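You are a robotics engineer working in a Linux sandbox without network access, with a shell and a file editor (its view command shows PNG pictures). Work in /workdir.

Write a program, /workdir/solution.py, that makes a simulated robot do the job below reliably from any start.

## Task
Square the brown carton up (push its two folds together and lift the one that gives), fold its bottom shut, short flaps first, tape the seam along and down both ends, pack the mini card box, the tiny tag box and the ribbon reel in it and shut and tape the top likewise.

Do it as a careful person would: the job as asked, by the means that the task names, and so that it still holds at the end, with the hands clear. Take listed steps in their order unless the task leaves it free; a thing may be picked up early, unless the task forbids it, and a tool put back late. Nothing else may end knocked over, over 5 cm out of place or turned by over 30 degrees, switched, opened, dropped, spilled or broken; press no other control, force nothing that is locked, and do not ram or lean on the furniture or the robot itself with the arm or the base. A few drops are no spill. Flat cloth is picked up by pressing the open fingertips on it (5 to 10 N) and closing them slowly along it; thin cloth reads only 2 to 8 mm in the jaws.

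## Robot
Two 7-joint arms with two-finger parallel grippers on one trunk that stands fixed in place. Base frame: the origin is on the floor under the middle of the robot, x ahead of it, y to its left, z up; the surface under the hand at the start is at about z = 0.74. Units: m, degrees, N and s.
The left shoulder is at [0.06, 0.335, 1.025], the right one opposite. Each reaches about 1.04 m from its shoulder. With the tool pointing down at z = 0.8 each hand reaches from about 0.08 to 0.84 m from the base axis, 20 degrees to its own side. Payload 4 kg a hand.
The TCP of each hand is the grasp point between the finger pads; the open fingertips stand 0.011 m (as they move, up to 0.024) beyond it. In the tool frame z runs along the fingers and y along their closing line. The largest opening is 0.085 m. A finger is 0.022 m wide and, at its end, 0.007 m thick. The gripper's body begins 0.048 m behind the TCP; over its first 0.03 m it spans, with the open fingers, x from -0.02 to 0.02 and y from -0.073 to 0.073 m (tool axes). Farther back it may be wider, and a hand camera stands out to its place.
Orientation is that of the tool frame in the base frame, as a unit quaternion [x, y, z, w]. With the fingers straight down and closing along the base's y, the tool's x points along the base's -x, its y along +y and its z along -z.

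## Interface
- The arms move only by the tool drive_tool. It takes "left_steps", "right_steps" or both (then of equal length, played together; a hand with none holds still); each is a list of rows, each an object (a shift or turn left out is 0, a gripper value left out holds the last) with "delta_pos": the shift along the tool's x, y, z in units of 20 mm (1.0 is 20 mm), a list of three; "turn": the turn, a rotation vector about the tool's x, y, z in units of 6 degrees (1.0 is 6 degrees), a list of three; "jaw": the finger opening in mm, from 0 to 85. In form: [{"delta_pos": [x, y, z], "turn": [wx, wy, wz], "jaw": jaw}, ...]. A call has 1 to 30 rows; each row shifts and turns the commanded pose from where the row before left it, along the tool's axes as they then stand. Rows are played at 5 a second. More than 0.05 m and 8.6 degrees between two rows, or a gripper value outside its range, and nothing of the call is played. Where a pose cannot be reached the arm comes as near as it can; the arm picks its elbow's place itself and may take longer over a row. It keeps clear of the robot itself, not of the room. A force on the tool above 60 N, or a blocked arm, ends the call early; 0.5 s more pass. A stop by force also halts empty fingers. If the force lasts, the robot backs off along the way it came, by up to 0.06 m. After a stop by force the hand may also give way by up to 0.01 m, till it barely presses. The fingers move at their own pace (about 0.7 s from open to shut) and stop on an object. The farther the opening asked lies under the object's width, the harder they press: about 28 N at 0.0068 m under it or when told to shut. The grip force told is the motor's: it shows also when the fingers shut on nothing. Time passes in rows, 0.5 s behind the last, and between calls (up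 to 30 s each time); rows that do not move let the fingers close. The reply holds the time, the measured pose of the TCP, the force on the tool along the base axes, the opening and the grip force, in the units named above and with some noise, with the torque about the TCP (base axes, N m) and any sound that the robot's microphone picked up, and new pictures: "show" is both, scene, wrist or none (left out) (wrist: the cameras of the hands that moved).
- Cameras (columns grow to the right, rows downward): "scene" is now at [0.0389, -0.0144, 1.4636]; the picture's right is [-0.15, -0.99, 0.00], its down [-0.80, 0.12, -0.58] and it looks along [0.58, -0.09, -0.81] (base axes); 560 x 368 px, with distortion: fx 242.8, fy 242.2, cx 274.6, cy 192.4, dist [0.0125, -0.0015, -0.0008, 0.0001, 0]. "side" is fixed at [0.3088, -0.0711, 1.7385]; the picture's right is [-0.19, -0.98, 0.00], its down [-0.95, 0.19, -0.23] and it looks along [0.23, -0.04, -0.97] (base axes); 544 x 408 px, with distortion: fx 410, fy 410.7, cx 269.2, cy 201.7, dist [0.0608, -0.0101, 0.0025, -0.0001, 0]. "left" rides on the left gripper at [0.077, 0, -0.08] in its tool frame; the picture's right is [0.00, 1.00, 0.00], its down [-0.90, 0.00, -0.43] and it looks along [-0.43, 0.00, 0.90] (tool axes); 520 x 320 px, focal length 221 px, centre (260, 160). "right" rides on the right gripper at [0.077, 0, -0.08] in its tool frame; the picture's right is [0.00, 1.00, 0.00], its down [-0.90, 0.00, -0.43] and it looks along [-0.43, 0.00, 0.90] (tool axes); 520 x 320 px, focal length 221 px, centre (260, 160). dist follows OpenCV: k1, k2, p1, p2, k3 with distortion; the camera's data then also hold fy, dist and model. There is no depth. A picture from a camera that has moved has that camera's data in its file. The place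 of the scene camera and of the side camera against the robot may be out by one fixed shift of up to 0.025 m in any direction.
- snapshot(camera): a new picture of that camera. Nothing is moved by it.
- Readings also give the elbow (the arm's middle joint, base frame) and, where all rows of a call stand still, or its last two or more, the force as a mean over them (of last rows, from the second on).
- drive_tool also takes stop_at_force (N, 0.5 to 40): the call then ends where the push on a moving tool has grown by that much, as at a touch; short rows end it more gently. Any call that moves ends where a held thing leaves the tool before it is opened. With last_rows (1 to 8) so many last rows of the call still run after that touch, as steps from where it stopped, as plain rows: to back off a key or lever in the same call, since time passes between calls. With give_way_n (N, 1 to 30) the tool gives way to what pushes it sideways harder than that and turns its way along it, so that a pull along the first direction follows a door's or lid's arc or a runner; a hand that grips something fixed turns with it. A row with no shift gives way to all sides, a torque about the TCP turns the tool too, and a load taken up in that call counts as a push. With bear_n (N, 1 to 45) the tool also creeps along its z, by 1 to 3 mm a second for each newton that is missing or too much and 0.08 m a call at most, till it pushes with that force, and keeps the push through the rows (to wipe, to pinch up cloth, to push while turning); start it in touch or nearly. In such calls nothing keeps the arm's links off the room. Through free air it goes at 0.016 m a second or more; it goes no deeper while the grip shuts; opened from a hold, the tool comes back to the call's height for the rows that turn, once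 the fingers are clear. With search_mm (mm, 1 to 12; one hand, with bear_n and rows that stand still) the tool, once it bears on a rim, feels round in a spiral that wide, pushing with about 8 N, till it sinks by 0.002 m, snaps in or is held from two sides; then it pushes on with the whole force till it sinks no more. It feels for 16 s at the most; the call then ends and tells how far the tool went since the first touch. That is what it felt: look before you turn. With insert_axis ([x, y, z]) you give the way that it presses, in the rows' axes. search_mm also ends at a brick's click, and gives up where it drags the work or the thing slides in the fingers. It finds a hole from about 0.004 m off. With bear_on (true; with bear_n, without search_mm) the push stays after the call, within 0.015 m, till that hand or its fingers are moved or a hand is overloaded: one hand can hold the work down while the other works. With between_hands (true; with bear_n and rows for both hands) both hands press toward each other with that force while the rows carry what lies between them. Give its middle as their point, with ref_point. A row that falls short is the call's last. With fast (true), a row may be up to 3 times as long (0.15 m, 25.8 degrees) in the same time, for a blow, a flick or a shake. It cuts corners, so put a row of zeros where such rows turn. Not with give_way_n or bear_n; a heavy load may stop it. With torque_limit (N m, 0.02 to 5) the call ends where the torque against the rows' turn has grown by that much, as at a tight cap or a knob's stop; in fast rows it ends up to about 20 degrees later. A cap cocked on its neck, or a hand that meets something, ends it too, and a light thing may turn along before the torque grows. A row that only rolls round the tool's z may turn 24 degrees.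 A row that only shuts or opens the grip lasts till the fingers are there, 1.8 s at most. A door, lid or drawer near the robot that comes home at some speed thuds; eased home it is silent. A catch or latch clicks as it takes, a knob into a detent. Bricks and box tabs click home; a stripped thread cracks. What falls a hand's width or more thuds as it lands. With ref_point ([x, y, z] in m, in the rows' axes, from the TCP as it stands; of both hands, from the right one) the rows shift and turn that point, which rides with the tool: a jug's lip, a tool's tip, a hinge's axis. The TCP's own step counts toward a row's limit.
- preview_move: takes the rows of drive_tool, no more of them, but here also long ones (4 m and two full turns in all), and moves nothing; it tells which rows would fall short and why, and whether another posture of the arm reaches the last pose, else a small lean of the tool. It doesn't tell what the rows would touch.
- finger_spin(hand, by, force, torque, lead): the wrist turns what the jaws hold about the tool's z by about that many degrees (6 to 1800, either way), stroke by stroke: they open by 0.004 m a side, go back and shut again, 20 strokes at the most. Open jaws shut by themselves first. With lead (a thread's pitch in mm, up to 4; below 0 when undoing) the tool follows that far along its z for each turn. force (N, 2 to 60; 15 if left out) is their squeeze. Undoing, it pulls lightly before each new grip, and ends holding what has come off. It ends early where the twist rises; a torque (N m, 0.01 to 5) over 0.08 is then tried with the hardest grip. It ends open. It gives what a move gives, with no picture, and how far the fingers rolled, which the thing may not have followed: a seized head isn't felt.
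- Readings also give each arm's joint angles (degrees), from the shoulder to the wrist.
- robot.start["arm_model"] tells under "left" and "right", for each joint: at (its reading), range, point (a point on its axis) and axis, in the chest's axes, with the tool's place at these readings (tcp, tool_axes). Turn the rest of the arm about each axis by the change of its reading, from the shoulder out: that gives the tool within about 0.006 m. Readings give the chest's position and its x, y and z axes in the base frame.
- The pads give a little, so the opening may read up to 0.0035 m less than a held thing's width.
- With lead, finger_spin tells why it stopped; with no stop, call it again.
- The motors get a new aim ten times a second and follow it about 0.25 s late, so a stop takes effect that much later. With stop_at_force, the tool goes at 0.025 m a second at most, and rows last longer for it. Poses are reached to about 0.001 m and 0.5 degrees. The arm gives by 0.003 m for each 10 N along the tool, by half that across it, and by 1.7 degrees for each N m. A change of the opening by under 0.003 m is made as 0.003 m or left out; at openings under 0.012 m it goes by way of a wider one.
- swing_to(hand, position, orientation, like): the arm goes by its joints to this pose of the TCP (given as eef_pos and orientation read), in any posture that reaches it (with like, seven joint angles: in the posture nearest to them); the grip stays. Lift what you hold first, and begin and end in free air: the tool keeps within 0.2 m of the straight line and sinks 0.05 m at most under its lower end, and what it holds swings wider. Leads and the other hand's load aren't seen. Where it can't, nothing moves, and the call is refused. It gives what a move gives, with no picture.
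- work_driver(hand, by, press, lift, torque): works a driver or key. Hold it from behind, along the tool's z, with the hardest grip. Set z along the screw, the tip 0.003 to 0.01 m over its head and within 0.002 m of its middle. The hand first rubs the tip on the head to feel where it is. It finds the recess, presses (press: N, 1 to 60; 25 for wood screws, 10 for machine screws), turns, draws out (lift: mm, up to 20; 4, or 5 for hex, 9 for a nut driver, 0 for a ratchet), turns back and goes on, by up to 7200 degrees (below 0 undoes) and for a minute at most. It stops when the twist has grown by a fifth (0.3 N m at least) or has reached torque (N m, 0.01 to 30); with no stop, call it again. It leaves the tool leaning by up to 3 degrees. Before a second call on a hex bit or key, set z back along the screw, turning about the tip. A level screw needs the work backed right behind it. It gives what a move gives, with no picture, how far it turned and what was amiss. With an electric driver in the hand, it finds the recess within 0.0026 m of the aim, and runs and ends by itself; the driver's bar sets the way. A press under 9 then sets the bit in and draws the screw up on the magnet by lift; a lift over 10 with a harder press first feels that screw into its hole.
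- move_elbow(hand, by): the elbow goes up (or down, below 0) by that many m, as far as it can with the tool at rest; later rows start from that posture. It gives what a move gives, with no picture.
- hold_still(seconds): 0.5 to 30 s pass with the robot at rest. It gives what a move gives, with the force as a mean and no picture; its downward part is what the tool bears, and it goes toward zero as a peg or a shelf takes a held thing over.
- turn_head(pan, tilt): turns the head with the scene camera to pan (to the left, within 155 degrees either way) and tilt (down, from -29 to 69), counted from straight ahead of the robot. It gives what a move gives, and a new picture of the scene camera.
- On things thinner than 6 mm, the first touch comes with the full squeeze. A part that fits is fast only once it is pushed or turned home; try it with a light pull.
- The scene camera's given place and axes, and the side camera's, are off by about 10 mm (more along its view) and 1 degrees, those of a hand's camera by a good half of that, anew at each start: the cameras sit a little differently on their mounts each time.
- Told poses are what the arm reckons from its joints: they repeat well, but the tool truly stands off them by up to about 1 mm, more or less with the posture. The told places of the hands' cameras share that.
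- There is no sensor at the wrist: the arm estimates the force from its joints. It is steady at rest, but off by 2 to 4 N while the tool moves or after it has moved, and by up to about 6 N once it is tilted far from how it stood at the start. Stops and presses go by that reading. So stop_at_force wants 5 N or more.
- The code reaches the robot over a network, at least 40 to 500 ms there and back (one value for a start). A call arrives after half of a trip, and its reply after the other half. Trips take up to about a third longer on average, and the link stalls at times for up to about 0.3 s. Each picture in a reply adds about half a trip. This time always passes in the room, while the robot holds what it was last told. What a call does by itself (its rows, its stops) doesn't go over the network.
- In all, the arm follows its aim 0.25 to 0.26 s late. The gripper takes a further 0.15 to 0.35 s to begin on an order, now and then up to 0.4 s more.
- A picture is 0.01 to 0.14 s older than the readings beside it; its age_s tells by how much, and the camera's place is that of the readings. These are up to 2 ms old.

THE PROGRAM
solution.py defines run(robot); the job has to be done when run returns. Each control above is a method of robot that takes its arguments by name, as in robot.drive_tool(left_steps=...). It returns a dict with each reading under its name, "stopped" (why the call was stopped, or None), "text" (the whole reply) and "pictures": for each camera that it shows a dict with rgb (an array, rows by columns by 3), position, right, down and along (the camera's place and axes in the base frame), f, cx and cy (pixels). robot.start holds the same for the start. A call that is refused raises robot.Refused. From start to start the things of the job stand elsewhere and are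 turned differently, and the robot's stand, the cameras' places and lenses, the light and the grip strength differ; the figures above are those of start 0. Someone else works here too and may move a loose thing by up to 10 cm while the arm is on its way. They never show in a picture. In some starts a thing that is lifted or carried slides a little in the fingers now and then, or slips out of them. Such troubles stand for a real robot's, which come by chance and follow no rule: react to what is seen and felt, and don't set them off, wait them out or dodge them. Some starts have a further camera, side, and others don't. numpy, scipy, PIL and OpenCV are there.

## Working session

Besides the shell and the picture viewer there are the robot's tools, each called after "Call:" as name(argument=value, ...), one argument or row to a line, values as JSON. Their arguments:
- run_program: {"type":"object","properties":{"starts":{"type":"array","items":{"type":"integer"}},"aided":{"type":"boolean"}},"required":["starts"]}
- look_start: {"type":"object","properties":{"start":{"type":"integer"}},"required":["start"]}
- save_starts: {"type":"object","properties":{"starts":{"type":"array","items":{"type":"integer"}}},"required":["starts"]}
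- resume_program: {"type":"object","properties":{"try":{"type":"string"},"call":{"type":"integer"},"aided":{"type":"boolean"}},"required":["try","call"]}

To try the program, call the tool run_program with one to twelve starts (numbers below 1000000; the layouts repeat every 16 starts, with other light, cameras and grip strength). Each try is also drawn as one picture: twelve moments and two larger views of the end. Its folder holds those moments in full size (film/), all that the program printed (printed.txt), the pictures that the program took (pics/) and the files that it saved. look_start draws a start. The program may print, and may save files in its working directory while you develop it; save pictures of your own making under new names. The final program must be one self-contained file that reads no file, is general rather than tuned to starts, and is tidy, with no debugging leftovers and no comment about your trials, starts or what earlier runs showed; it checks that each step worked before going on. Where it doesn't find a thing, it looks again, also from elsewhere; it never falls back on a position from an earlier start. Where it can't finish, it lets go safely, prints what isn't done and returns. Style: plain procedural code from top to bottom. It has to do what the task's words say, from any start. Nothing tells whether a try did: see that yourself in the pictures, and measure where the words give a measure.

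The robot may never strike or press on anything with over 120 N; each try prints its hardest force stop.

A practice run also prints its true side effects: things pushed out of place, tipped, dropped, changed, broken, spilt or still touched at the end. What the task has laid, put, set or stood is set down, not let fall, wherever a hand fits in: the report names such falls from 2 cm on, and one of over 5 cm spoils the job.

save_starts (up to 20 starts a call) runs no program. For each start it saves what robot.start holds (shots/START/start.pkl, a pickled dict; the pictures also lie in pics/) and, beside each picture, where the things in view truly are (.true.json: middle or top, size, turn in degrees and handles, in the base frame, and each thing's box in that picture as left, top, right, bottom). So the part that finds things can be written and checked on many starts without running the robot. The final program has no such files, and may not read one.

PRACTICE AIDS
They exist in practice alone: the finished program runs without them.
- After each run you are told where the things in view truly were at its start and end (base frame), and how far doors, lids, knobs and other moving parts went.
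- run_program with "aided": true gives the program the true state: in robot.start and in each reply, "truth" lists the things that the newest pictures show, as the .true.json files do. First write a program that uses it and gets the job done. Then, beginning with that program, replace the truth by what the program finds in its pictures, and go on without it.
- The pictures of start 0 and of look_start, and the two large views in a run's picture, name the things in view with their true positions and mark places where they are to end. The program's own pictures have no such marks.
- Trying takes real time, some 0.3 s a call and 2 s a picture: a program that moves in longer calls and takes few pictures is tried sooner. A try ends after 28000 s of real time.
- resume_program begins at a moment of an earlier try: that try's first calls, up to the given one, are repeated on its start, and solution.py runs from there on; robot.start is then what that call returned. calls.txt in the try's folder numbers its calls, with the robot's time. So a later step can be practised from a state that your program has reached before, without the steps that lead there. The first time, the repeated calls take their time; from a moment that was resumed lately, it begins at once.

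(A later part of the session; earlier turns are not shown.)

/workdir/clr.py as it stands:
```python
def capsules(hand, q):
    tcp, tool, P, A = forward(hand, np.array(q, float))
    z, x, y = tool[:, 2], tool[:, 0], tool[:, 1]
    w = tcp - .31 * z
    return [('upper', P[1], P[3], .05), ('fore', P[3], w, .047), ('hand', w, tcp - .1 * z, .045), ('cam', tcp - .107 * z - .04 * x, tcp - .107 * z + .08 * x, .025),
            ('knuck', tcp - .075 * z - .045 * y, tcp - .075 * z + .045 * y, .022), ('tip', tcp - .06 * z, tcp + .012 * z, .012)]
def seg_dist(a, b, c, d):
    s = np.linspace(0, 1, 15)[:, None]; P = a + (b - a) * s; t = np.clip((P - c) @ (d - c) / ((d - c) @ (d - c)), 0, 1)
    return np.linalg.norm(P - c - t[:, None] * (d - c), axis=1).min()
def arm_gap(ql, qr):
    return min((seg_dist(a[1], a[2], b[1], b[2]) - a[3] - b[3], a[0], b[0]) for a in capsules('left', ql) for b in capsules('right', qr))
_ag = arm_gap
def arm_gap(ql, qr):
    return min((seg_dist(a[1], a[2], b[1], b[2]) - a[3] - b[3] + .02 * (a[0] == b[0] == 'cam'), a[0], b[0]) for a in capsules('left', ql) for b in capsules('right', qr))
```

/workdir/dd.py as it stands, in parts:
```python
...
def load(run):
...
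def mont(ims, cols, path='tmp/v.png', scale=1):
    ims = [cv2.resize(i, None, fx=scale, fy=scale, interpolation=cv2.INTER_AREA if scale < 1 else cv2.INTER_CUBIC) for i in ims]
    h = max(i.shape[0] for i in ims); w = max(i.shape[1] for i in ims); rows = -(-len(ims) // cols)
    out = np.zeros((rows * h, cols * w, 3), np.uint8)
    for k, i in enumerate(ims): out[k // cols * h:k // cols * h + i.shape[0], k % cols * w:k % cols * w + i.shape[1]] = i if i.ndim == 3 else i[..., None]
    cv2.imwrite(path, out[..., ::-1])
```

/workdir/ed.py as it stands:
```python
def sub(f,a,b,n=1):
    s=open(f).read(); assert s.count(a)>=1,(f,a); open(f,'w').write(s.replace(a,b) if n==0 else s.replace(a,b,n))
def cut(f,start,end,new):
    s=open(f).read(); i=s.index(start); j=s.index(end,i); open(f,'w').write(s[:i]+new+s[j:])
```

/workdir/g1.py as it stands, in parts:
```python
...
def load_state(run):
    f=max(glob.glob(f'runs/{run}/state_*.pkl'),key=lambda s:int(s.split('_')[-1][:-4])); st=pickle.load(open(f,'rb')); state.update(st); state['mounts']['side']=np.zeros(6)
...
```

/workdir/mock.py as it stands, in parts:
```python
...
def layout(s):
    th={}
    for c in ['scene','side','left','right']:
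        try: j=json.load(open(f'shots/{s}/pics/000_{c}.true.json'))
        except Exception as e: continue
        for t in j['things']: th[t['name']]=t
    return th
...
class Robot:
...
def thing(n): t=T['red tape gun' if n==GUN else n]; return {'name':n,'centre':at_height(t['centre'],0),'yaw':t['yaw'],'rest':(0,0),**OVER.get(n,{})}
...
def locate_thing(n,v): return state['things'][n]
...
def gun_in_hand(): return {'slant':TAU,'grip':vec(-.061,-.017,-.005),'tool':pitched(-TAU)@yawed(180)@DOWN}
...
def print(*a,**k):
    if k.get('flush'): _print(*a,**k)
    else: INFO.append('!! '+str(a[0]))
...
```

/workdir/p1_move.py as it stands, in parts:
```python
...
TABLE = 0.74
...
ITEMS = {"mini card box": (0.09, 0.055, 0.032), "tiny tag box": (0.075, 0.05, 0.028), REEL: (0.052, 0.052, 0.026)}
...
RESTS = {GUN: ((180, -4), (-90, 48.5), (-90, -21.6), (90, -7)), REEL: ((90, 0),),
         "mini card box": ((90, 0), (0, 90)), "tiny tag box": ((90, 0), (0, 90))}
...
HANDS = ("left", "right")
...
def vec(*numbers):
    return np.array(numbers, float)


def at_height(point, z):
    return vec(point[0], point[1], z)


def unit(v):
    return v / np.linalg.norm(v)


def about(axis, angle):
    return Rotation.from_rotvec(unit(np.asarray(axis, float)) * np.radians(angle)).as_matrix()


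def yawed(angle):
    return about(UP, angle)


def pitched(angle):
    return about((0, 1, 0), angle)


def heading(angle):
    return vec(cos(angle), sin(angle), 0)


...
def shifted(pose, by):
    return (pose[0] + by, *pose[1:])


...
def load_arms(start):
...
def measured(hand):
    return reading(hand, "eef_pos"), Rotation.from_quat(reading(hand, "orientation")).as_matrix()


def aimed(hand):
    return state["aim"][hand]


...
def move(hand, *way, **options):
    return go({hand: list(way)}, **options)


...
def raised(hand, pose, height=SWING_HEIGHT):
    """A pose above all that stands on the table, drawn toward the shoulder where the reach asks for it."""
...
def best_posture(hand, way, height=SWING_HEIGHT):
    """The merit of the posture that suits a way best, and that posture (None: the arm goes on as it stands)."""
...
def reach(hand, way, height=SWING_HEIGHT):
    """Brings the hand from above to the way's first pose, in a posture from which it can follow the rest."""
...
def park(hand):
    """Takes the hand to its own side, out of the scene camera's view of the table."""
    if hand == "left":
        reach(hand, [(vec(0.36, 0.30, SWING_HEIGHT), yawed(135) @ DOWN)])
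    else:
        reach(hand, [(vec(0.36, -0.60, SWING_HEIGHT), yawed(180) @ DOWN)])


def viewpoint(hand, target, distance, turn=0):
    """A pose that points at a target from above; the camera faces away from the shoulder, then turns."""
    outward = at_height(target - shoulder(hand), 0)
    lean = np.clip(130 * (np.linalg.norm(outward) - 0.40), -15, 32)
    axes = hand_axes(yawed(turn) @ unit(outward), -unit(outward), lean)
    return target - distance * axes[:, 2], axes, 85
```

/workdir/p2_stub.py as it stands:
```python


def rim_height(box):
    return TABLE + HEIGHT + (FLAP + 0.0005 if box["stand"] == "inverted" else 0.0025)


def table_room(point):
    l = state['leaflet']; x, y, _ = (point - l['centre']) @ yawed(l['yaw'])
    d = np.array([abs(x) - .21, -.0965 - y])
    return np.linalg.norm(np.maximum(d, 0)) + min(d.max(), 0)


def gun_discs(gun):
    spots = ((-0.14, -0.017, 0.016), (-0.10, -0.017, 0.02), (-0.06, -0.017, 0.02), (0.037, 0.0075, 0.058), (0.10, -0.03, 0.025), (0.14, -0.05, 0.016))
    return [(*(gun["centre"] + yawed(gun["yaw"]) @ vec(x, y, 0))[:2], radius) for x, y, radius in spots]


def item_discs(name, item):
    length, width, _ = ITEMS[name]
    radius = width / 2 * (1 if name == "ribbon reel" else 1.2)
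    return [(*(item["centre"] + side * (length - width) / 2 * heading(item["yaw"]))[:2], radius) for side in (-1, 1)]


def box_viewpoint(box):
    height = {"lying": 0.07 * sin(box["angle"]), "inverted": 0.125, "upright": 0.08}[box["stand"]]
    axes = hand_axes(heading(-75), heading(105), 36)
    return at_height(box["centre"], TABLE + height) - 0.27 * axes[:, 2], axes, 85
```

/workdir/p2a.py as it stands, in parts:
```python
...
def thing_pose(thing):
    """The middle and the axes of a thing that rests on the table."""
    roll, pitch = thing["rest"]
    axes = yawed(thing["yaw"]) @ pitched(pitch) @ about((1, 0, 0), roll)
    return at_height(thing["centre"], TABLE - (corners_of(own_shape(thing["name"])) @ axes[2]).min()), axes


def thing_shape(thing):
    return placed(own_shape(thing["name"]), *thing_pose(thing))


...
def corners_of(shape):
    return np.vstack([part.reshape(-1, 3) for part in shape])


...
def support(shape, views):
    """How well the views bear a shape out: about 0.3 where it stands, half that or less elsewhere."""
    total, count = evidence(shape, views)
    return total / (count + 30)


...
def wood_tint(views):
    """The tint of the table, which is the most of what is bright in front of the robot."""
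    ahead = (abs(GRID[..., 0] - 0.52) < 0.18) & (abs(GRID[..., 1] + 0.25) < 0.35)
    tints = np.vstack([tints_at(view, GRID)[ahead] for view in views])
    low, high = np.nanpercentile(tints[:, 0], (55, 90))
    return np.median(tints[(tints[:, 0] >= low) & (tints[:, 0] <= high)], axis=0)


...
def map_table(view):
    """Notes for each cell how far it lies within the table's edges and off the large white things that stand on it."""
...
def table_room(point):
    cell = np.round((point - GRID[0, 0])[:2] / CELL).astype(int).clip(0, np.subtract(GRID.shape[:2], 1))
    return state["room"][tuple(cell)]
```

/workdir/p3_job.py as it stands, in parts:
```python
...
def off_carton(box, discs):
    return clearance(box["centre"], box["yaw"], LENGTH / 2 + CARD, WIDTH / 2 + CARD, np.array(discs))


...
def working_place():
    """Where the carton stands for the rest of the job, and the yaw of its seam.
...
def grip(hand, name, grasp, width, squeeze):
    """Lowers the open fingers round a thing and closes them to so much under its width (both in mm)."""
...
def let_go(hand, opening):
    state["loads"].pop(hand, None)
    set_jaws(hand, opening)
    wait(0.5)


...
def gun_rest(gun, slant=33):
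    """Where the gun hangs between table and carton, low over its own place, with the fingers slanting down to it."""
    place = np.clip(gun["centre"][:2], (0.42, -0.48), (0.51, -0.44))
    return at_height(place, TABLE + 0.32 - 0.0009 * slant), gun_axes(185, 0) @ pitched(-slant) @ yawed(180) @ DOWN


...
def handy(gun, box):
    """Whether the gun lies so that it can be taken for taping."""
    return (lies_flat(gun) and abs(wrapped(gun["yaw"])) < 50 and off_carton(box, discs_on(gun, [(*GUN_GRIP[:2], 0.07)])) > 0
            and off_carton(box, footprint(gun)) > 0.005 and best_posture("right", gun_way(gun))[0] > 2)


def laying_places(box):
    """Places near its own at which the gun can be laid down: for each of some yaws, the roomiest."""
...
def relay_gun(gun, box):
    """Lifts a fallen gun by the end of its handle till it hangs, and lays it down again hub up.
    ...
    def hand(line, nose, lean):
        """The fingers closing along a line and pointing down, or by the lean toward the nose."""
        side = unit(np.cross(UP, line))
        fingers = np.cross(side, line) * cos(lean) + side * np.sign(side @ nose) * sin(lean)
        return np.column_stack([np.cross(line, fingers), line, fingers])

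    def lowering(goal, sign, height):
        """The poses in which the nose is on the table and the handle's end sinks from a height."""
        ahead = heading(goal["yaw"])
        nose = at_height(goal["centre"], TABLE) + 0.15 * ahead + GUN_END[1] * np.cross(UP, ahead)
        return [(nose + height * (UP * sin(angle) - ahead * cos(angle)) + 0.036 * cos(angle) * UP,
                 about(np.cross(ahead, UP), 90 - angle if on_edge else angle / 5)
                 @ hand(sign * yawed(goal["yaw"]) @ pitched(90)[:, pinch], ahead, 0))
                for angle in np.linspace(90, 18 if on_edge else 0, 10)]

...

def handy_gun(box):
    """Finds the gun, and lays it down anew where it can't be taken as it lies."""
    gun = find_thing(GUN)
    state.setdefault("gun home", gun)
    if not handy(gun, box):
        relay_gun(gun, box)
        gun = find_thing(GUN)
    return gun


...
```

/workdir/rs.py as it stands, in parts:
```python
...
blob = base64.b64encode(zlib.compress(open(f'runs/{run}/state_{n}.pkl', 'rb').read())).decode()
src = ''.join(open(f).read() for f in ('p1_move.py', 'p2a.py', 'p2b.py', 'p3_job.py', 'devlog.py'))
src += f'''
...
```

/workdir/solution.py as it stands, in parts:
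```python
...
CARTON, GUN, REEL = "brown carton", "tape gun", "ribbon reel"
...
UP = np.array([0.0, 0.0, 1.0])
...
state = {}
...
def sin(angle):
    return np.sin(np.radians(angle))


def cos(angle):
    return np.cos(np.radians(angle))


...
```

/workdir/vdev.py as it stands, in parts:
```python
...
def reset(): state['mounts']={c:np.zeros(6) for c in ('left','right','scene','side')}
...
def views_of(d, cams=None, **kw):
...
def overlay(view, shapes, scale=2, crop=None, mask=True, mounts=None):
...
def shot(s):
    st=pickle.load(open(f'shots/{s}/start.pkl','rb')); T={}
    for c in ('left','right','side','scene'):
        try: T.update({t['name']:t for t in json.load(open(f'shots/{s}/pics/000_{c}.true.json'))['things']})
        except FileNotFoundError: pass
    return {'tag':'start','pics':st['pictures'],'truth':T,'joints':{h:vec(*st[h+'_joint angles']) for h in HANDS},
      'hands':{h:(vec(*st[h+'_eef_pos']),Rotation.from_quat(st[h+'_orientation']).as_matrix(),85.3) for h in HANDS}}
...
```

```bash
cd /workdir; cat g1.py; cat dd.py; cat dv.py; ls runs | tail -20; ls runs/050_start15 | head -40
```

```text
from vdev import *
import glob
def load_state(run):
    f=max(glob.glob(f'runs/{run}/state_*.pkl'),key=lambda s:int(s.split('_')[-1][:-4])); st=pickle.load(open(f,'rb')); state.update(st); state['mounts']['side']=np.zeros(6)
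def tgun(d):
    g=d['truth']['red tape gun']; c=vec(*g['centre']); hd=vec(*g['handles'][0])-c
    from scipy.optimize import least_squares
    best=None
    for r0 in Rotation.random(30,random_state=1):
        def res(x):
            G=Rotation.from_rotvec(x).as_matrix()
            return np.r_[(G@vec(-.0928,-.017,0)-hd)/.0005,(np.degrees(np.arccos(G[2,2]))-g['tilt'])/.4,wrapped(np.degrees(np.arctan2(G[1,0],G[0,0]))-g['yaw'])/.4*np.hypot(G[0,0],G[1,0])]
        s=least_squares(res,r0.as_rotvec())
        if best is None or s.cost<best.cost: best=s
    return c,Rotation.from_rotvec(best.x).as_matrix()
if __name__=='__main__':
    I=[]
    for s in (15,2):
        run=f'050_start{s}'; load_state(run)
        g=[r for r in load(run) if r['tag']=='gun' and r.get('found') is None]
        c,G=tgun(g[0]); print(c,G.round(3))
        for d in g[:6]:
            v=views_of(d,['right'])[0]
            # rectified picture on the plate's plane
            y,x=np.mgrid[90:-90:-.5,-170:170:.5]/1000
            P=c+np.dstack([x,y,0*x-.029])@G.T
            if (camera_pose(v)[0]-c)@G[:,2]<-.05:
                im=cv2.remap(v['rgb'],project(v,P).astype(np.float32),None,cv2.INTER_CUBIC)
                for k in range(-160,170,20): cv2.line(im,((k+170)*2,0),((k+170)*2,360),(0,255,0) if k else (255,255,0),1) if k%40==0 else None
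                for k in range(-80,90,40): cv2.line(im,(0,(90-k)*2),(680,(90-k)*2),(0,255,0) if k else (255,255,0),1)
                I.append(im)
    mont(I[:6],2)
import pickle, glob, numpy as np, cv2
def load(run):
    f = open(f'runs/{run}/dump.pkl', 'rb'); D = pickle.load(f)
    if isinstance(D, dict):
        D = [D]
        try:
            while True: D.append(pickle.load(f))
        except EOFError: pass
    for d in D:
        for p in d['pics'].values():
            p['rgb'] = cv2.imdecode(np.frombuffer(p['png'], np.uint8), 1)
    return D
RUNS = [r.split('/')[1] for r in sorted(glob.glob('runs/*/dump.pkl'))]
def mont(ims, cols, path='tmp/v.png', scale=1):
    ims = [cv2.resize(i, None, fx=scale, fy=scale, interpolation=cv2.INTER_AREA if scale < 1 else cv2.INTER_CUBIC) for i in ims]
    h = max(i.shape[0] for i in ims); w = max(i.shape[1] for i in ims); rows = -(-len(ims) // cols)
    out = np.zeros((rows * h, cols * w, 3), np.uint8)
    for k, i in enumerate(ims): out[k // cols * h:k // cols * h + i.shape[0], k % cols * w:k % cols * w + i.shape[1]] = i if i.ndim == 3 else i[..., None]
    cv2.imwrite(path, out[..., ::-1])
import sys, pickle, cv2, numpy as np
def load(run):
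    D = pickle.load(open(f'runs/{run}/dump.pkl', 'rb'))
    for d in D:
        for p in d['pics'].values(): p['rgb'] = cv2.imdecode(np.frombuffer(p['png'], np.uint8), 1)
    return D
def sheet(imgs, cols, out, scale=1):
    imgs = [cv2.resize(i, None, fx=scale, fy=scale, interpolation=cv2.INTER_CUBIC if scale > 1 else cv2.INTER_AREA) for i in imgs]
    h = max(i.shape[0] for i in imgs); w = max(i.shape[1] for i in imgs)
    M = np.zeros((h * -(-len(imgs) // cols), w * cols, 3), np.uint8)
    for k, i in enumerate(imgs): M[k // cols * h:k // cols * h + i.shape[0], k % cols * w:k % cols * w + i.shape[1]] = i
    cv2.imwrite(out, M[..., ::-1])
if __name__ == '__main__':
    D = load(sys.argv[1])
    if len(sys.argv) == 2: print(' '.join('%d:%s#%d%s' % (i, d['tag'], d['call'], ''.join(c[0] for c in d['pics'])) for i, d in enumerate(D)))
    else:
        imgs = []
        for a in sys.argv[4:]:
            a, _, crop = a.partition('@'); c = {'s': 'scene', 'l': 'left', 'r': 'right'}[a[-1]]; i = D[int(a[:-1])]['pics'][c]['rgb'].copy()
            if crop: l, t, r, b = map(int, crop.split(',')); i = i[t:b, l:r].copy()
            cv2.putText(i, a, (3, 12), 0, .4, (255, 255, 0)); imgs.append(i)
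        sheet(imgs, int(sys.argv[2]), 'tmp/v.png', float(sys.argv[3]))
045_start101
046_start101
047_start101
049_start0
049_start10
049_start11
049_start12
049_start15
049_start2
049_start3
049_start7
050_start0
050_start10
050_start11
050_start12
050_start15
050_start2
050_start3
050_start7
051_start0
calls.txt
dump.pkl
film
film.png
log.txt
pics
printed.txt
solution.py
state_103.pkl
state_115.pkl
state_269.pkl
state_28.pkl
state_83.pkl
```

```bash
cd /workdir; export OMP_NUM_THREADS=1 OPENBLAS_NUM_THREADS=1; cat > g2.py <<'E'
from g1 import *
from multiprocessing import Pool
cv2.setNumThreads(1)
def one(run):
    load_state(run); state['lifted']={GUN}; state['things']={}
    out=[]
    for d in load(run):
        if d['tag']=='held':
            if 'right' not in d['pics']: continue
            views_of(d,[]); globals()['snapshot']=lambda c:d['pics'][c]
            S=[]; 
            import builtins
            g=gun_in_hand.__globals__; g['snapshot']=lambda c:d['pics'][c]; o=g['support']
            g['support']=lambda *a:(S.append(o(*a)),S[-1])[1]
            h=gun_in_hand(); g['support']=o
            f=d['found']
            out.append('held #%d s%.2f %s'%(d['call'],S[-1],h and f and ((h['grip']-f['grip'])*1000).round().astype(int).tolist()+[round(h['slant']-f['slant'])]))
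        if d['tag']=='gun' and 'right' in d['pics']:
            vs=views_of(d); vs=[v for v in vs if v['camera'] in('scene','right')]
            t0=time.time(); t=locate_thing(GUN,vs); tr=d['truth']['red tape gun']
            out.append('gun #%d %s %.1fs was %s: %s'%(d['call'],''.join(v['camera'][0] for v in vs),time.time()-t0,d['found'] is not None,t and 'm%.2f s%.2f e%s y%.0f/%.0f rest %s tilt %.0f'%(t['match'],support(thing_shape(t),vs),((thing_pose(t)[0]-tr['centre'])*1000).round(),t['yaw'],tr['yaw'],np.round(t['rest']),tr.get('tilt',0))))
    return run+'\n  '+'\n  '.join(out[:16])
if __name__=='__main__':
    for l in Pool(2).imap(one,['050_start%s'%s for s in sys.argv[1:]]): print(l,flush=True)
E
time python3 g2.py 15 2 10 3
```

```text
050_start15
  gun #285 r 1.7s was True: m0.73 s0.41 e[ 1. -1.  0.] y352/-8 rest [0. 0.] tilt 0
  gun #314 r 3.5s was False: m0.97 s0.38 e[-1.  1.  0.] y14/15 rest [179.  -4.] tilt 176
  gun #320 sr 4.5s was False: m0.63 s0.21 e[1. 1. 1.] y14/15 rest [184.  -4.] tilt 176
  gun #322 r 3.6s was False: m0.96 s0.39 e[-1. -1.  0.] y14/15 rest [178.  -4.] tilt 176
  gun #324 r 3.5s was False: m0.73 s0.36 e[1. 2. 1.] y15/15 rest [182.  -4.] tilt 176
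  gun #328 r 3.4s was False: None
  gun #330 r 3.4s was False: m0.86 s0.40 e[1. 2. 2.] y15/15 rest [184.  -5.] tilt 176
  gun #337 r 3.3s was False: m0.98 s0.38 e[-0. -0.  0.] y14/15 rest [178.  -4.] tilt 176
  gun #342 sr 4.3s was False: m0.77 s0.35 e[0. 1. 1.] y15/15 rest [182.  -4.] tilt 176
  gun #344 r 3.6s was False: m0.95 s0.39 e[-1. -1.  0.] y14/15 rest [178.  -3.] tilt 176
  gun #347 r 3.4s was False: m0.73 s0.36 e[1. 2. 1.] y15/15 rest [182.  -4.] tilt 176
  gun #349 r 3.4s was False: None
  gun #351 r 3.4s was False: m0.86 s0.41 e[1. 1. 1.] y15/15 rest [184.  -4.] tilt 176
  gun #359 r 3.5s was False: m0.97 s0.37 e[-0. -1.  0.] y14/15 rest [179.  -4.] tilt 176
  gun #364 sr 3.6s was False: m0.76 s0.37 e[0. 1. 1.] y15/15 rest [182.  -4.] tilt 176
  gun #366 r 2.2s was False: m0.96 s0.39 e[-1. -0.  0.] y14/15 rest [178.  -4.] tilt 176
050_start2
  gun #177 r 1.7s was True: m0.76 s0.39 e[ 1. -1.  0.] y16/16 rest [0. 0.] tilt 0
  held #188 s0.35 [0, 0, 0, 0]
  gun #206 r 1.6s was True: m0.80 s0.38 e[ 2. -0.  0.] y16/16 rest [0. 0.] tilt 0
  gun #228 r 1.7s was True: m0.75 s0.40 e[ 2. -1.  0.] y16/16 rest [0. 0.] tilt 0
  held #239 s0.34 [0, 0, 0, 0]
  held #249 s0.35 [0, 0, 0, 0]
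  held #263 s0.32 [0, 0, 0, 0]
  gun #280 r 2.7s was False: None
  gun #285 sr 3.0s was False: m0.78 s0.25 e[ 1. -1.  0.] y202/-158 rest [-90.  49.] tilt 90
  gun #287 r 2.5s was False: None
  gun #289 r 2.0s was False: None
  gun #291 r 2.1s was False: None
  gun #293 r 2.1s was False: None
  gun #300 r 2.6s was False: None
  gun #306 sr 3.1s was False: m0.78 s0.26 e[ 0. -1.  0.] y202/-158 rest [-90.  49.] tilt 90
  gun #308 r 2.1s was False: None
050_start10
  gun #314 r 1.5s was True: m0.74 s0.38 e[ 1. -1.  0.] y13/13 rest [0. 0.] tilt 0
  gun #329 r 1.6s was True: m0.76 s0.40 e[ 2. -1.  0.] y23/22 rest [0. 0.] tilt 0
  held #340 s0.35 [0, 0, 0, 0]
  gun #357 r 1.5s was True: m0.72 s0.40 e[ 2. -1.  0.] y14/13 rest [0. 0.] tilt 0
  gun #385 r 1.6s was True: m0.73 s0.39 e[ 1. -1.  0.] y13/13 rest [0. 0.] tilt 0
  held #396 s0.34 [0, 0, 0, 0]
  held #405 s0.34 [0, 0, 0, 0]
  held #418 s0.34 [0, 0, 0, 0]
  gun #435 r 1.2s was True: m0.71 s0.38 e[ 2. -0.  0.] y14/13 rest [0. 0.] tilt 0
  gun #613 r 1.1s was True: m0.71 s0.39 e[ 2. -0.  0.] y14/13 rest [0. 0.] tilt 0
  held #625 s0.32 [0, 0, 0, 0]
  held #636 s0.33 [0, 0, 0, 1]
  held #651 s0.33 [0, 0, -1, 1]
  gun #669 r 1.1s was True: m0.69 s0.38 e[ 1. -0.  0.] y14/14 rest [0. 0.] tilt 0
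050_start3
  gun #251 r 1.1s was True: m0.71 s0.39 e[0. 0. 0.] y1/0 rest [0. 0.] tilt 0
  held #261 s0.37 [0, 0, 0, 0]
  gun #279 r 1.1s was True: m0.72 s0.40 e[0. 2. 0.] y1/1 rest [0. 0.] tilt 0
  gun #287 r 1.1s was True: m0.72 s0.40 e[1. 2. 0.] y1/1 rest [0. 0.] tilt 0
  held #297 s0.38 [0, 0, 0, 0]
  gun #314 r 1.1s was True: m0.73 s0.39 e[-1.  1.  0.] y2/1 rest [0. 0.] tilt 0
  gun #336 r 1.1s was True: m0.72 s0.40 e[0. 1. 0.] y2/1 rest [0. 0.] tilt 0
  held #348 s0.38 [0, 0, 0, 0]
  held #358 s0.40 [0, 0, 0, 0]
  held #370 s0.40 [0, 0, 0, 0]
  gun #389 r 1.1s was True: m0.71 s0.38 e[1. 2. 0.] y2/1 rest [0. 0.] tilt 0
  gun #571 r 1.1s was True: m0.72 s0.40 e[0. 2. 0.] y2/1 rest [0. 0.] tilt 0
  held #581 s0.37 [0, 0, 0, 0]
  held #592 s0.39 [0, 0, 0, 0]
  held #604 s0.41 [0, 0, 0, 0]
  gun #622 r 1.1s was True: m0.68 s0.38 e[1. 1. 0.] y3/2 rest [0. 0.] tilt 0
real	2m6.668s
user	3m47.437s
sys	0m1.743s
```

```bash
cd /workdir; export OMP_NUM_THREADS=1 OPENBLAS_NUM_THREADS=1; cat > g3.py <<'E'
from g1 import *
I=[]
for run,calls in(('050_start2',(280,285)),('050_start15',(314,320))):
    load_state(run); state['lifted']={GUN}; state['things']={}
    D=[d for d in load(run) if d['tag']=='gun' and d['call'] in calls]
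    t=locate_thing(GUN,views_of(D[1],('scene','right')))
    print(t, state['box'], state.get('gun home'))
    for d in D:
        for v in views_of(d,('scene','right')): I.append(overlay(v,[thing_shape(t)],1.3,mask=False))
mont(I,2)
E
python3 g3.py
```

```text
{'name': 'tape gun', 'centre': array([ 0.4528, -0.4269,  0.    ]), 'yaw': np.float64(202.32065404751248), 'rest': array([-89.805 ,  48.7744]), 'match': np.float32(0.775767)} {'stand': 'inverted', 'centre': array([ 0.4752, -0.167 ,  0.    ]), 'yaw': np.float64(207.5161213853074), 'angle': np.float64(87.0485532315179), 'flaps': array([95.5085, 88.0698, 48.2586, 39.5931]), 'taped': np.False_, 'contents': []} None
{'name': 'tape gun', 'centre': array([ 0.492 , -0.3296,  0.    ]), 'yaw': np.float64(14.479963182331936), 'rest': array([183.9196,  -4.1693]), 'match': np.float32(0.63102365)} {'stand': 'inverted', 'centre': array([ 0.4786, -0.1882,  0.    ]), 'yaw': np.float64(204.1919599088362), 'angle': np.float64(87.4696608028318), 'flaps': array([91.8689, 86.1774, 48.2273, 36.1741]), 'taped': np.False_, 'contents': []} None
```

View /workdir/tmp/v.png

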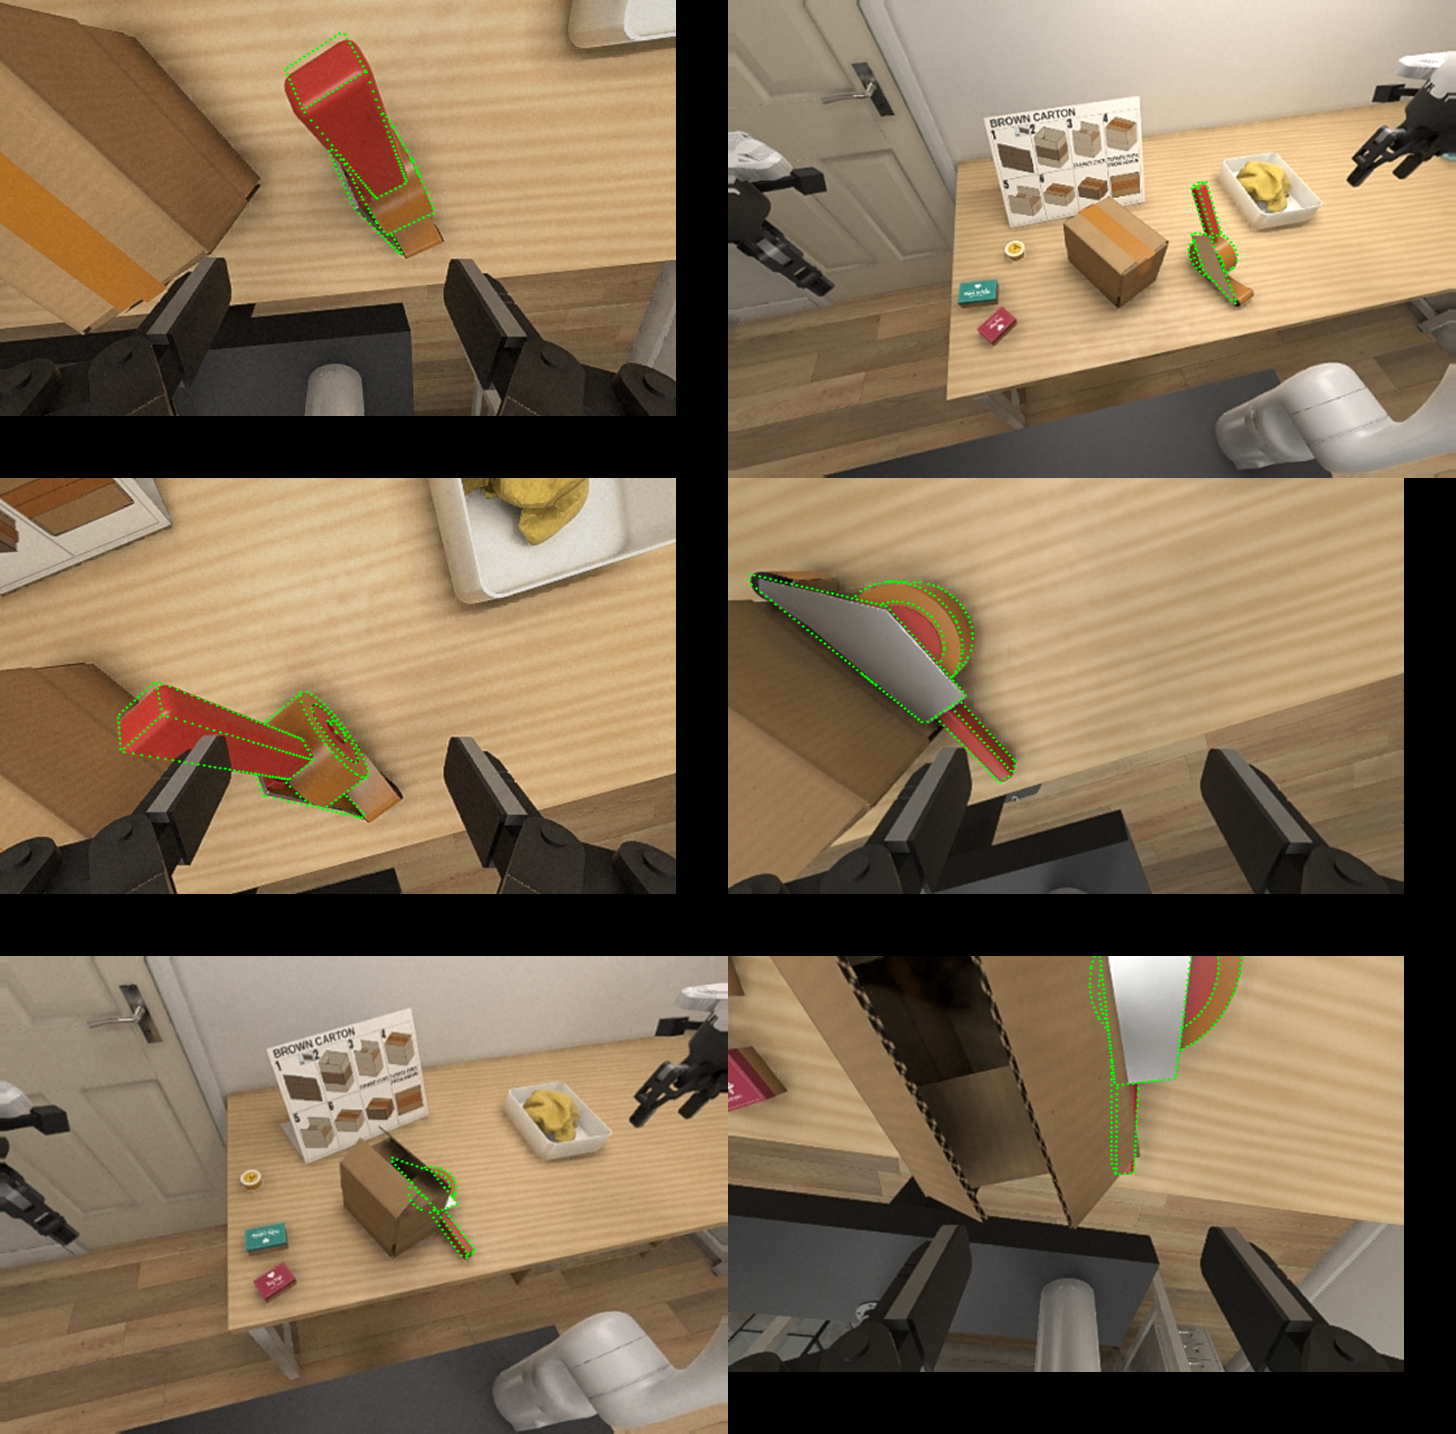

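```bash
cd /workdir; export OMP_NUM_THREADS=1 OPENBLAS_NUM_THREADS=1; cat > m3.py <<'E'
import sys
args=sys.argv[1:]; sys.argv=sys.argv[:1]
src=open('mock.py').read().split("if __name__")[0]; exec(src)
def case(k):
    global T,INFO,S
    rng=np.random.default_rng(k); S=s=k%16; T=layout(s); INFO=[]; state.clear()
    r=Robot(pickle.load(open(f'shots/{s}/start.pkl','rb')))
    state.update(robot=r,readings=dict(r.start),sounds='',loads={},things={},lifted=set()); load_arms(r.start); state['aim']={h:measured(h) for h in HANDS}
    reset(); keep=state['readings']; v=views_of(shot(S),('scene',)); state['readings']=keep; state['wood']={'scene':wood_tint(v)}; map_table(v[0])
    state['things']={n:thing(n) for n in (*ITEMS,GUN)}; state['place']=B=working_place(); home=state['gun home']=thing(GUN)
    box=state['box']={'stand':'inverted','centre':B[0],'yaw':B[1],'angle':88,'flaps':(90,90,50,50)}
    rest=(((0,0),)+RESTS[GUN])[k%5]
    while True:
        gun={'name':GUN,'centre':at_height(gun_rest(home)[0],0)+vec(*rng.normal(0,.05,2),0),'yaw':rng.uniform(-180,180),'rest':rest}
        if off_carton(box,[(*p[:2],.003) for p in corners_of(thing_shape(gun))])>0 and table_room(gun['centre'])>.03: break
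    for h in HANDS: park(h)
    reach('right',[viewpoint('right',at_height(gun['centre'],TABLE+.03),.29)]); r.low.clear(); t0=time.time(); out=''
    if handy(gun,box): out='handy'
    else:
        try: relay_gun(gun,box); g=state['things'][GUN]; out='-> %s y%d handy %s'%(g['centre'][:2].round(2),g['yaw'],handy(g,box))
        except Trouble as e: out='TROUBLE %s'%e
    return '%d %s y%d rest %s %s %.0fs %s'%(k,gun['centre'][:2].round(2),gun['yaw'],rest,out,time.time()-t0,' '.join('%s=%d(q%d)'%(k,*v) for k,v in r.low.items() if v[0]<6))
if __name__=='__main__':
    for l in Pool(2).imap(case,[int(a) for a in args] or range(40)): print(l,flush=True)
E
time python3 m3.py
```

```text
0 [ 0.52 -0.49] y-165 rest (0, 0) TROUBLE the right arm can't reach its work 4s 
1 [ 0.53 -0.41] y-128 rest (180, -4) TROUBLE the right arm can't reach its work 3s 
2 [ 0.47 -0.47] y113 rest (-90, 48.5) -> [ 0.5  -0.43] y40 handy True 5s 
3 [ 0.61 -0.61] y108 rest (-90, -21.6) TROUBLE the right arm can't reach its work 4s 
4 [ 0.42 -0.49] y171 rest (90, -7) -> [ 0.51 -0.51] y15 handy True 5s 
5 [ 0.47 -0.55] y5 rest (0, 0) handy 0s 
6 [ 0.54 -0.41] y-161 rest (180, -4) TROUBLE the right arm can't reach its work 3s 
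7 [ 0.42 -0.46] y99 rest (-90, 48.5) -> [ 0.51 -0.48] y40 handy True 3s 
8 [ 0.41 -0.51] y-65 rest (-90, -21.6) -> [ 0.52 -0.37] y40 handy True 4s 
9 [ 0.47 -0.47] y37 rest (90, -7) -> [ 0.56 -0.51] y40 handy True 4s relay_gun:r=2(q6)
10 [ 0.36 -0.52] y118 rest (0, 0) TROUBLE the right arm can't reach its work 5s 
11 [ 0.48 -0.49] y154 rest (180, -4) TROUBLE the right arm can't reach its work 5s 
12 [ 0.51 -0.41] y-111 rest (-90, 48.5) -> [ 0.56 -0.46] y40 handy True 5s relay_gun:r=5(q6)
13 [ 0.6  -0.63] y111 rest (-90, -21.6) TROUBLE the right arm can't reach its work 4s 
14 [ 0.54 -0.53] y72 rest (90, -7) -> [ 0.51 -0.55] y40 handy True 4s 
15 [ 0.41 -0.53] y25 rest (0, 0) handy 0s 
16 [ 0.48 -0.45] y-146 rest (180, -4) TROUBLE the right arm can't reach its work 4s 
17 [ 0.57 -0.44] y20 rest (-90, 48.5) -> [ 0.54 -0.46] y40 handy True 3s 
18 [ 0.44 -0.5 ] y-78 rest (-90, -21.6) -> [ 0.5  -0.43] y40 handy True 4s 
19 [ 0.54 -0.51] y-67 rest (90, -7) -> [ 0.51 -0.48] y40 handy True 4s 
20 [ 0.43 -0.42] y-136 rest (0, 0) TROUBLE the right arm can't reach its work 3s 
21 [ 0.59 -0.48] y173 rest (180, -4) TROUBLE the right arm can't reach its work 3s 
22 [ 0.44 -0.54] y-148 rest (-90, 48.5) TROUBLE the right arm can't reach its work 3s 
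23 [ 0.45 -0.47] y-133 rest (-90, -21.6) -> [ 0.51 -0.48] y40 handy True 4s 
24 [ 0.56 -0.42] y26 rest (90, -7) -> [ 0.52 -0.37] y40 handy True 4s 
25 [ 0.53 -0.48] y-102 rest (0, 0) TROUBLE the right arm can't reach its work 4s 
26 [ 0.32 -0.63] y-155 rest (180, -4) TROUBLE the right arm can't reach its work 5s 
27 [ 0.57 -0.44] y-136 rest (-90, 48.5) TROUBLE the right arm can't reach its work 3s 
28 [ 0.45 -0.46] y95 rest (-90, -21.6) -> [ 0.56 -0.46] y40 handy True 4s relay_gun:r=5(q6)
29 [ 0.49 -0.48] y6 rest (90, -7) -> [ 0.53 -0.51] y40 handy True 4s 
30 [ 0.59 -0.44] y-146 rest (0, 0) TROUBLE the right arm can't reach its work 3s 
31 [ 0.47 -0.47] y62 rest (180, -4) TROUBLE the right arm can't reach its work 3s 
32 [ 0.56 -0.44] y-44 rest (-90, 48.5) -> [ 0.54 -0.52] y40 handy True 4s 
33 [ 0.53 -0.48] y146 rest (-90, -21.6) -> [ 0.54 -0.46] y40 handy True 4s relay_gun:r=5(q6)
34 [ 0.46 -0.5 ] y-92 rest (90, -7) -> [ 0.5  -0.43] y40 handy True 5s 
35 [ 0.45 -0.44] y156 rest (0, 0) TROUBLE the right arm can't reach its work 5s 
36 [ 0.39 -0.49] y141 rest (180, -4) TROUBLE the right arm can't reach its work 4s 
37 [ 0.55 -0.5 ] y-155 rest (-90, 48.5) -> [ 0.55 -0.5 ] y40 handy True 6s 
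38 [ 0.58 -0.47] y155 rest (-90, -21.6) TROUBLE the right arm can't reach its work 4s 
39 [ 0.42 -0.46] y-131 rest (90, -7) -> [ 0.51 -0.48] y40 handy True 6s 
real	1m49.128s
user	3m29.913s
sys	0m1.188s
```

```bash
cd /workdir; export OMP_NUM_THREADS=1 OPENBLAS_NUM_THREADS=1; python3 - <<'E'
from ed import *
cut('p3_job.py','    def lowering(goal, sign, height):','def handy_gun(box):','''    def lowering(goal, sign, radius):
        """The poses in which the handle's end sinks round the nose, which is on the table."""
        ahead = heading(goal["yaw"])
        nose = at_height(goal["centre"], TABLE) + 0.15 * ahead + GUN_END[1] * np.cross(UP, ahead)
        return [(nose + radius * (UP * sin(angle) - ahead * cos(angle)) + 0.036 * cos(angle) * UP,
                 about(np.cross(ahead, UP), 90 - angle if on_edge else 0.4 * angle)
                 @ hand(sign * yawed(goal["yaw"]) @ pitched(90)[:, pinch], ahead, 0))
                for angle in np.linspace(*((70, 18) if on_edge else (90, 0)), 10)]

    def way(goal, sign, lean):
        grasp, lowered = (end, hand(sign * axes[:, pinch], axes[:, 0], lean), width + 24), lowering(goal, sign, length)
        hanging, turned = (raised("right", (point, hand(unit(at_height(tool[:, 1], 0)), axes[:, 0], 0)), TABLE + length + 0.04)
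                           for point, tool in (grasp[:2], lowered[0]))
        return [shifted(grasp, 0.06 * UP), grasp, hanging, turned, shifted(lowered[0], 0.04 * UP), *lowered]

    options = list(itertools.product(laying_places(box), (1, -1), (15, -5, -25)))
    goal, sign, lean = max(options, key=lambda option: min(best_posture("right", way(*option))[0], 12))
    above, grasp, *aloft = way(goal, sign, lean)
    reach("right", [above, grasp, *aloft])
    grip("right", GUN, grasp, width, 3)
    try:
        move("right", *aloft[:3], step=0.015, turn=5)
        move("right", shifted(aloft[3], -0.05 * UP), step=0.006, feel=6)
        lowered = lowering(goal, sign, length + (aimed("right")[0] - aloft[3][0])[2] + 0.002)
        move("right", *lowered, step=0.01, turn=4)
    finally:
        let_go("right", 85 if on_edge else 50)
    off = shifted(lowered[-1], -0.03 * on_edge * UP)
    move("right", off, shifted(off, -0.07 * off[1][:, 2]), step=0.008, loosely=True)
    state["things"][GUN] = goal


''')
E
time python3 m3.py
```

```text
0 [ 0.52 -0.49] y-165 rest (0, 0) -> [ 0.54 -0.52] y-10 handy True 4s 
1 [ 0.53 -0.41] y-128 rest (180, -4) -> [ 0.54 -0.46] y-10 handy True 4s 
2 [ 0.47 -0.47] y113 rest (-90, 48.5) -> [ 0.5  -0.43] y40 handy True 3s 
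3 [ 0.61 -0.61] y108 rest (-90, -21.6) -> [ 0.51 -0.48] y40 handy True 4s 
4 [ 0.42 -0.49] y171 rest (90, -7) -> [ 0.51 -0.51] y15 handy True 3s 
5 [ 0.47 -0.55] y5 rest (0, 0) handy 0s 
6 [ 0.54 -0.41] y-161 rest (180, -4) -> [ 0.61 -0.53] y-10 handy True 3s 
7 [ 0.42 -0.46] y99 rest (-90, 48.5) -> [ 0.51 -0.48] y40 handy True 4s 
8 [ 0.41 -0.51] y-65 rest (-90, -21.6) -> [ 0.52 -0.37] y40 handy True 4s 
9 [ 0.47 -0.47] y37 rest (90, -7) -> [ 0.56 -0.51] y15 handy True 4s 
10 [ 0.36 -0.52] y118 rest (0, 0) -> [ 0.5  -0.51] y-10 handy True 4s 
11 [ 0.48 -0.49] y154 rest (180, -4) -> [ 0.57 -0.52] y-10 handy True 5s 
12 [ 0.51 -0.41] y-111 rest (-90, 48.5) -> [ 0.56 -0.46] y40 handy True 5s 
13 [ 0.6  -0.63] y111 rest (-90, -21.6) -> [ 0.53 -0.51] y15 handy True 4s 
14 [ 0.54 -0.53] y72 rest (90, -7) -> [ 0.51 -0.55] y15 handy True 5s 
15 [ 0.41 -0.53] y25 rest (0, 0) handy 0s 
16 [ 0.48 -0.45] y-146 rest (180, -4) -> [ 0.54 -0.52] y-10 handy True 4s 
17 [ 0.57 -0.44] y20 rest (-90, 48.5) -> [ 0.54 -0.46] y40 handy True 3s 
18 [ 0.44 -0.5 ] y-78 rest (-90, -21.6) -> [ 0.5  -0.43] y40 handy True 5s 
19 [ 0.54 -0.51] y-67 rest (90, -7) -> [ 0.51 -0.48] y40 handy True 3s 
20 [ 0.43 -0.42] y-136 rest (0, 0) -> [ 0.51 -0.51] y-10 handy True 6s 
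21 [ 0.59 -0.48] y173 rest (180, -4) -> [ 0.55 -0.5 ] y-10 handy True 4s 
22 [ 0.44 -0.54] y-148 rest (-90, 48.5) -> [ 0.61 -0.53] y15 handy True 3s 
23 [ 0.45 -0.47] y-133 rest (-90, -21.6) -> [ 0.51 -0.48] y40 handy True 5s 
24 [ 0.56 -0.42] y26 rest (90, -7) -> [ 0.52 -0.37] y40 handy True 4s 
25 [ 0.53 -0.48] y-102 rest (0, 0) -> [ 0.56 -0.51] y-10 handy True 4s 
26 [ 0.32 -0.63] y-155 rest (180, -4) -> [ 0.5  -0.51] y-10 handy True 3s 
27 [ 0.57 -0.44] y-136 rest (-90, 48.5) -> [ 0.57 -0.52] y15 handy True 3s 
28 [ 0.45 -0.46] y95 rest (-90, -21.6) -> [ 0.56 -0.46] y40 handy True 5s 
29 [ 0.49 -0.48] y6 rest (90, -7) -> [ 0.53 -0.51] y15 handy True 4s 
30 [ 0.59 -0.44] y-146 rest (0, 0) -> [ 0.51 -0.55] y-10 handy True 4s 
31 [ 0.47 -0.47] y62 rest (180, -4) -> [ 0.5  -0.49] y-10 handy True 5s 
32 [ 0.56 -0.44] y-44 rest (-90, 48.5) -> [ 0.54 -0.52] y15 handy True 3s 
33 [ 0.53 -0.48] y146 rest (-90, -21.6) -> [ 0.54 -0.46] y15 handy True 4s 
34 [ 0.46 -0.5 ] y-92 rest (90, -7) -> [ 0.5  -0.43] y40 handy True 3s 
35 [ 0.45 -0.44] y156 rest (0, 0) -> [ 0.51 -0.48] y-10 handy True 4s 
36 [ 0.39 -0.49] y141 rest (180, -4) -> [ 0.51 -0.51] y-10 handy True 4s 
37 [ 0.55 -0.5 ] y-155 rest (-90, 48.5) -> [ 0.55 -0.5 ] y15 handy True 3s 
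38 [ 0.58 -0.47] y155 rest (-90, -21.6) -> [ 0.61 -0.53] y15 handy True 4s 
39 [ 0.42 -0.46] y-131 rest (90, -7) -> [ 0.51 -0.48] y40 handy True 3s 
real	1m43.172s
user	3m20.143s
sys	0m1.484s
```

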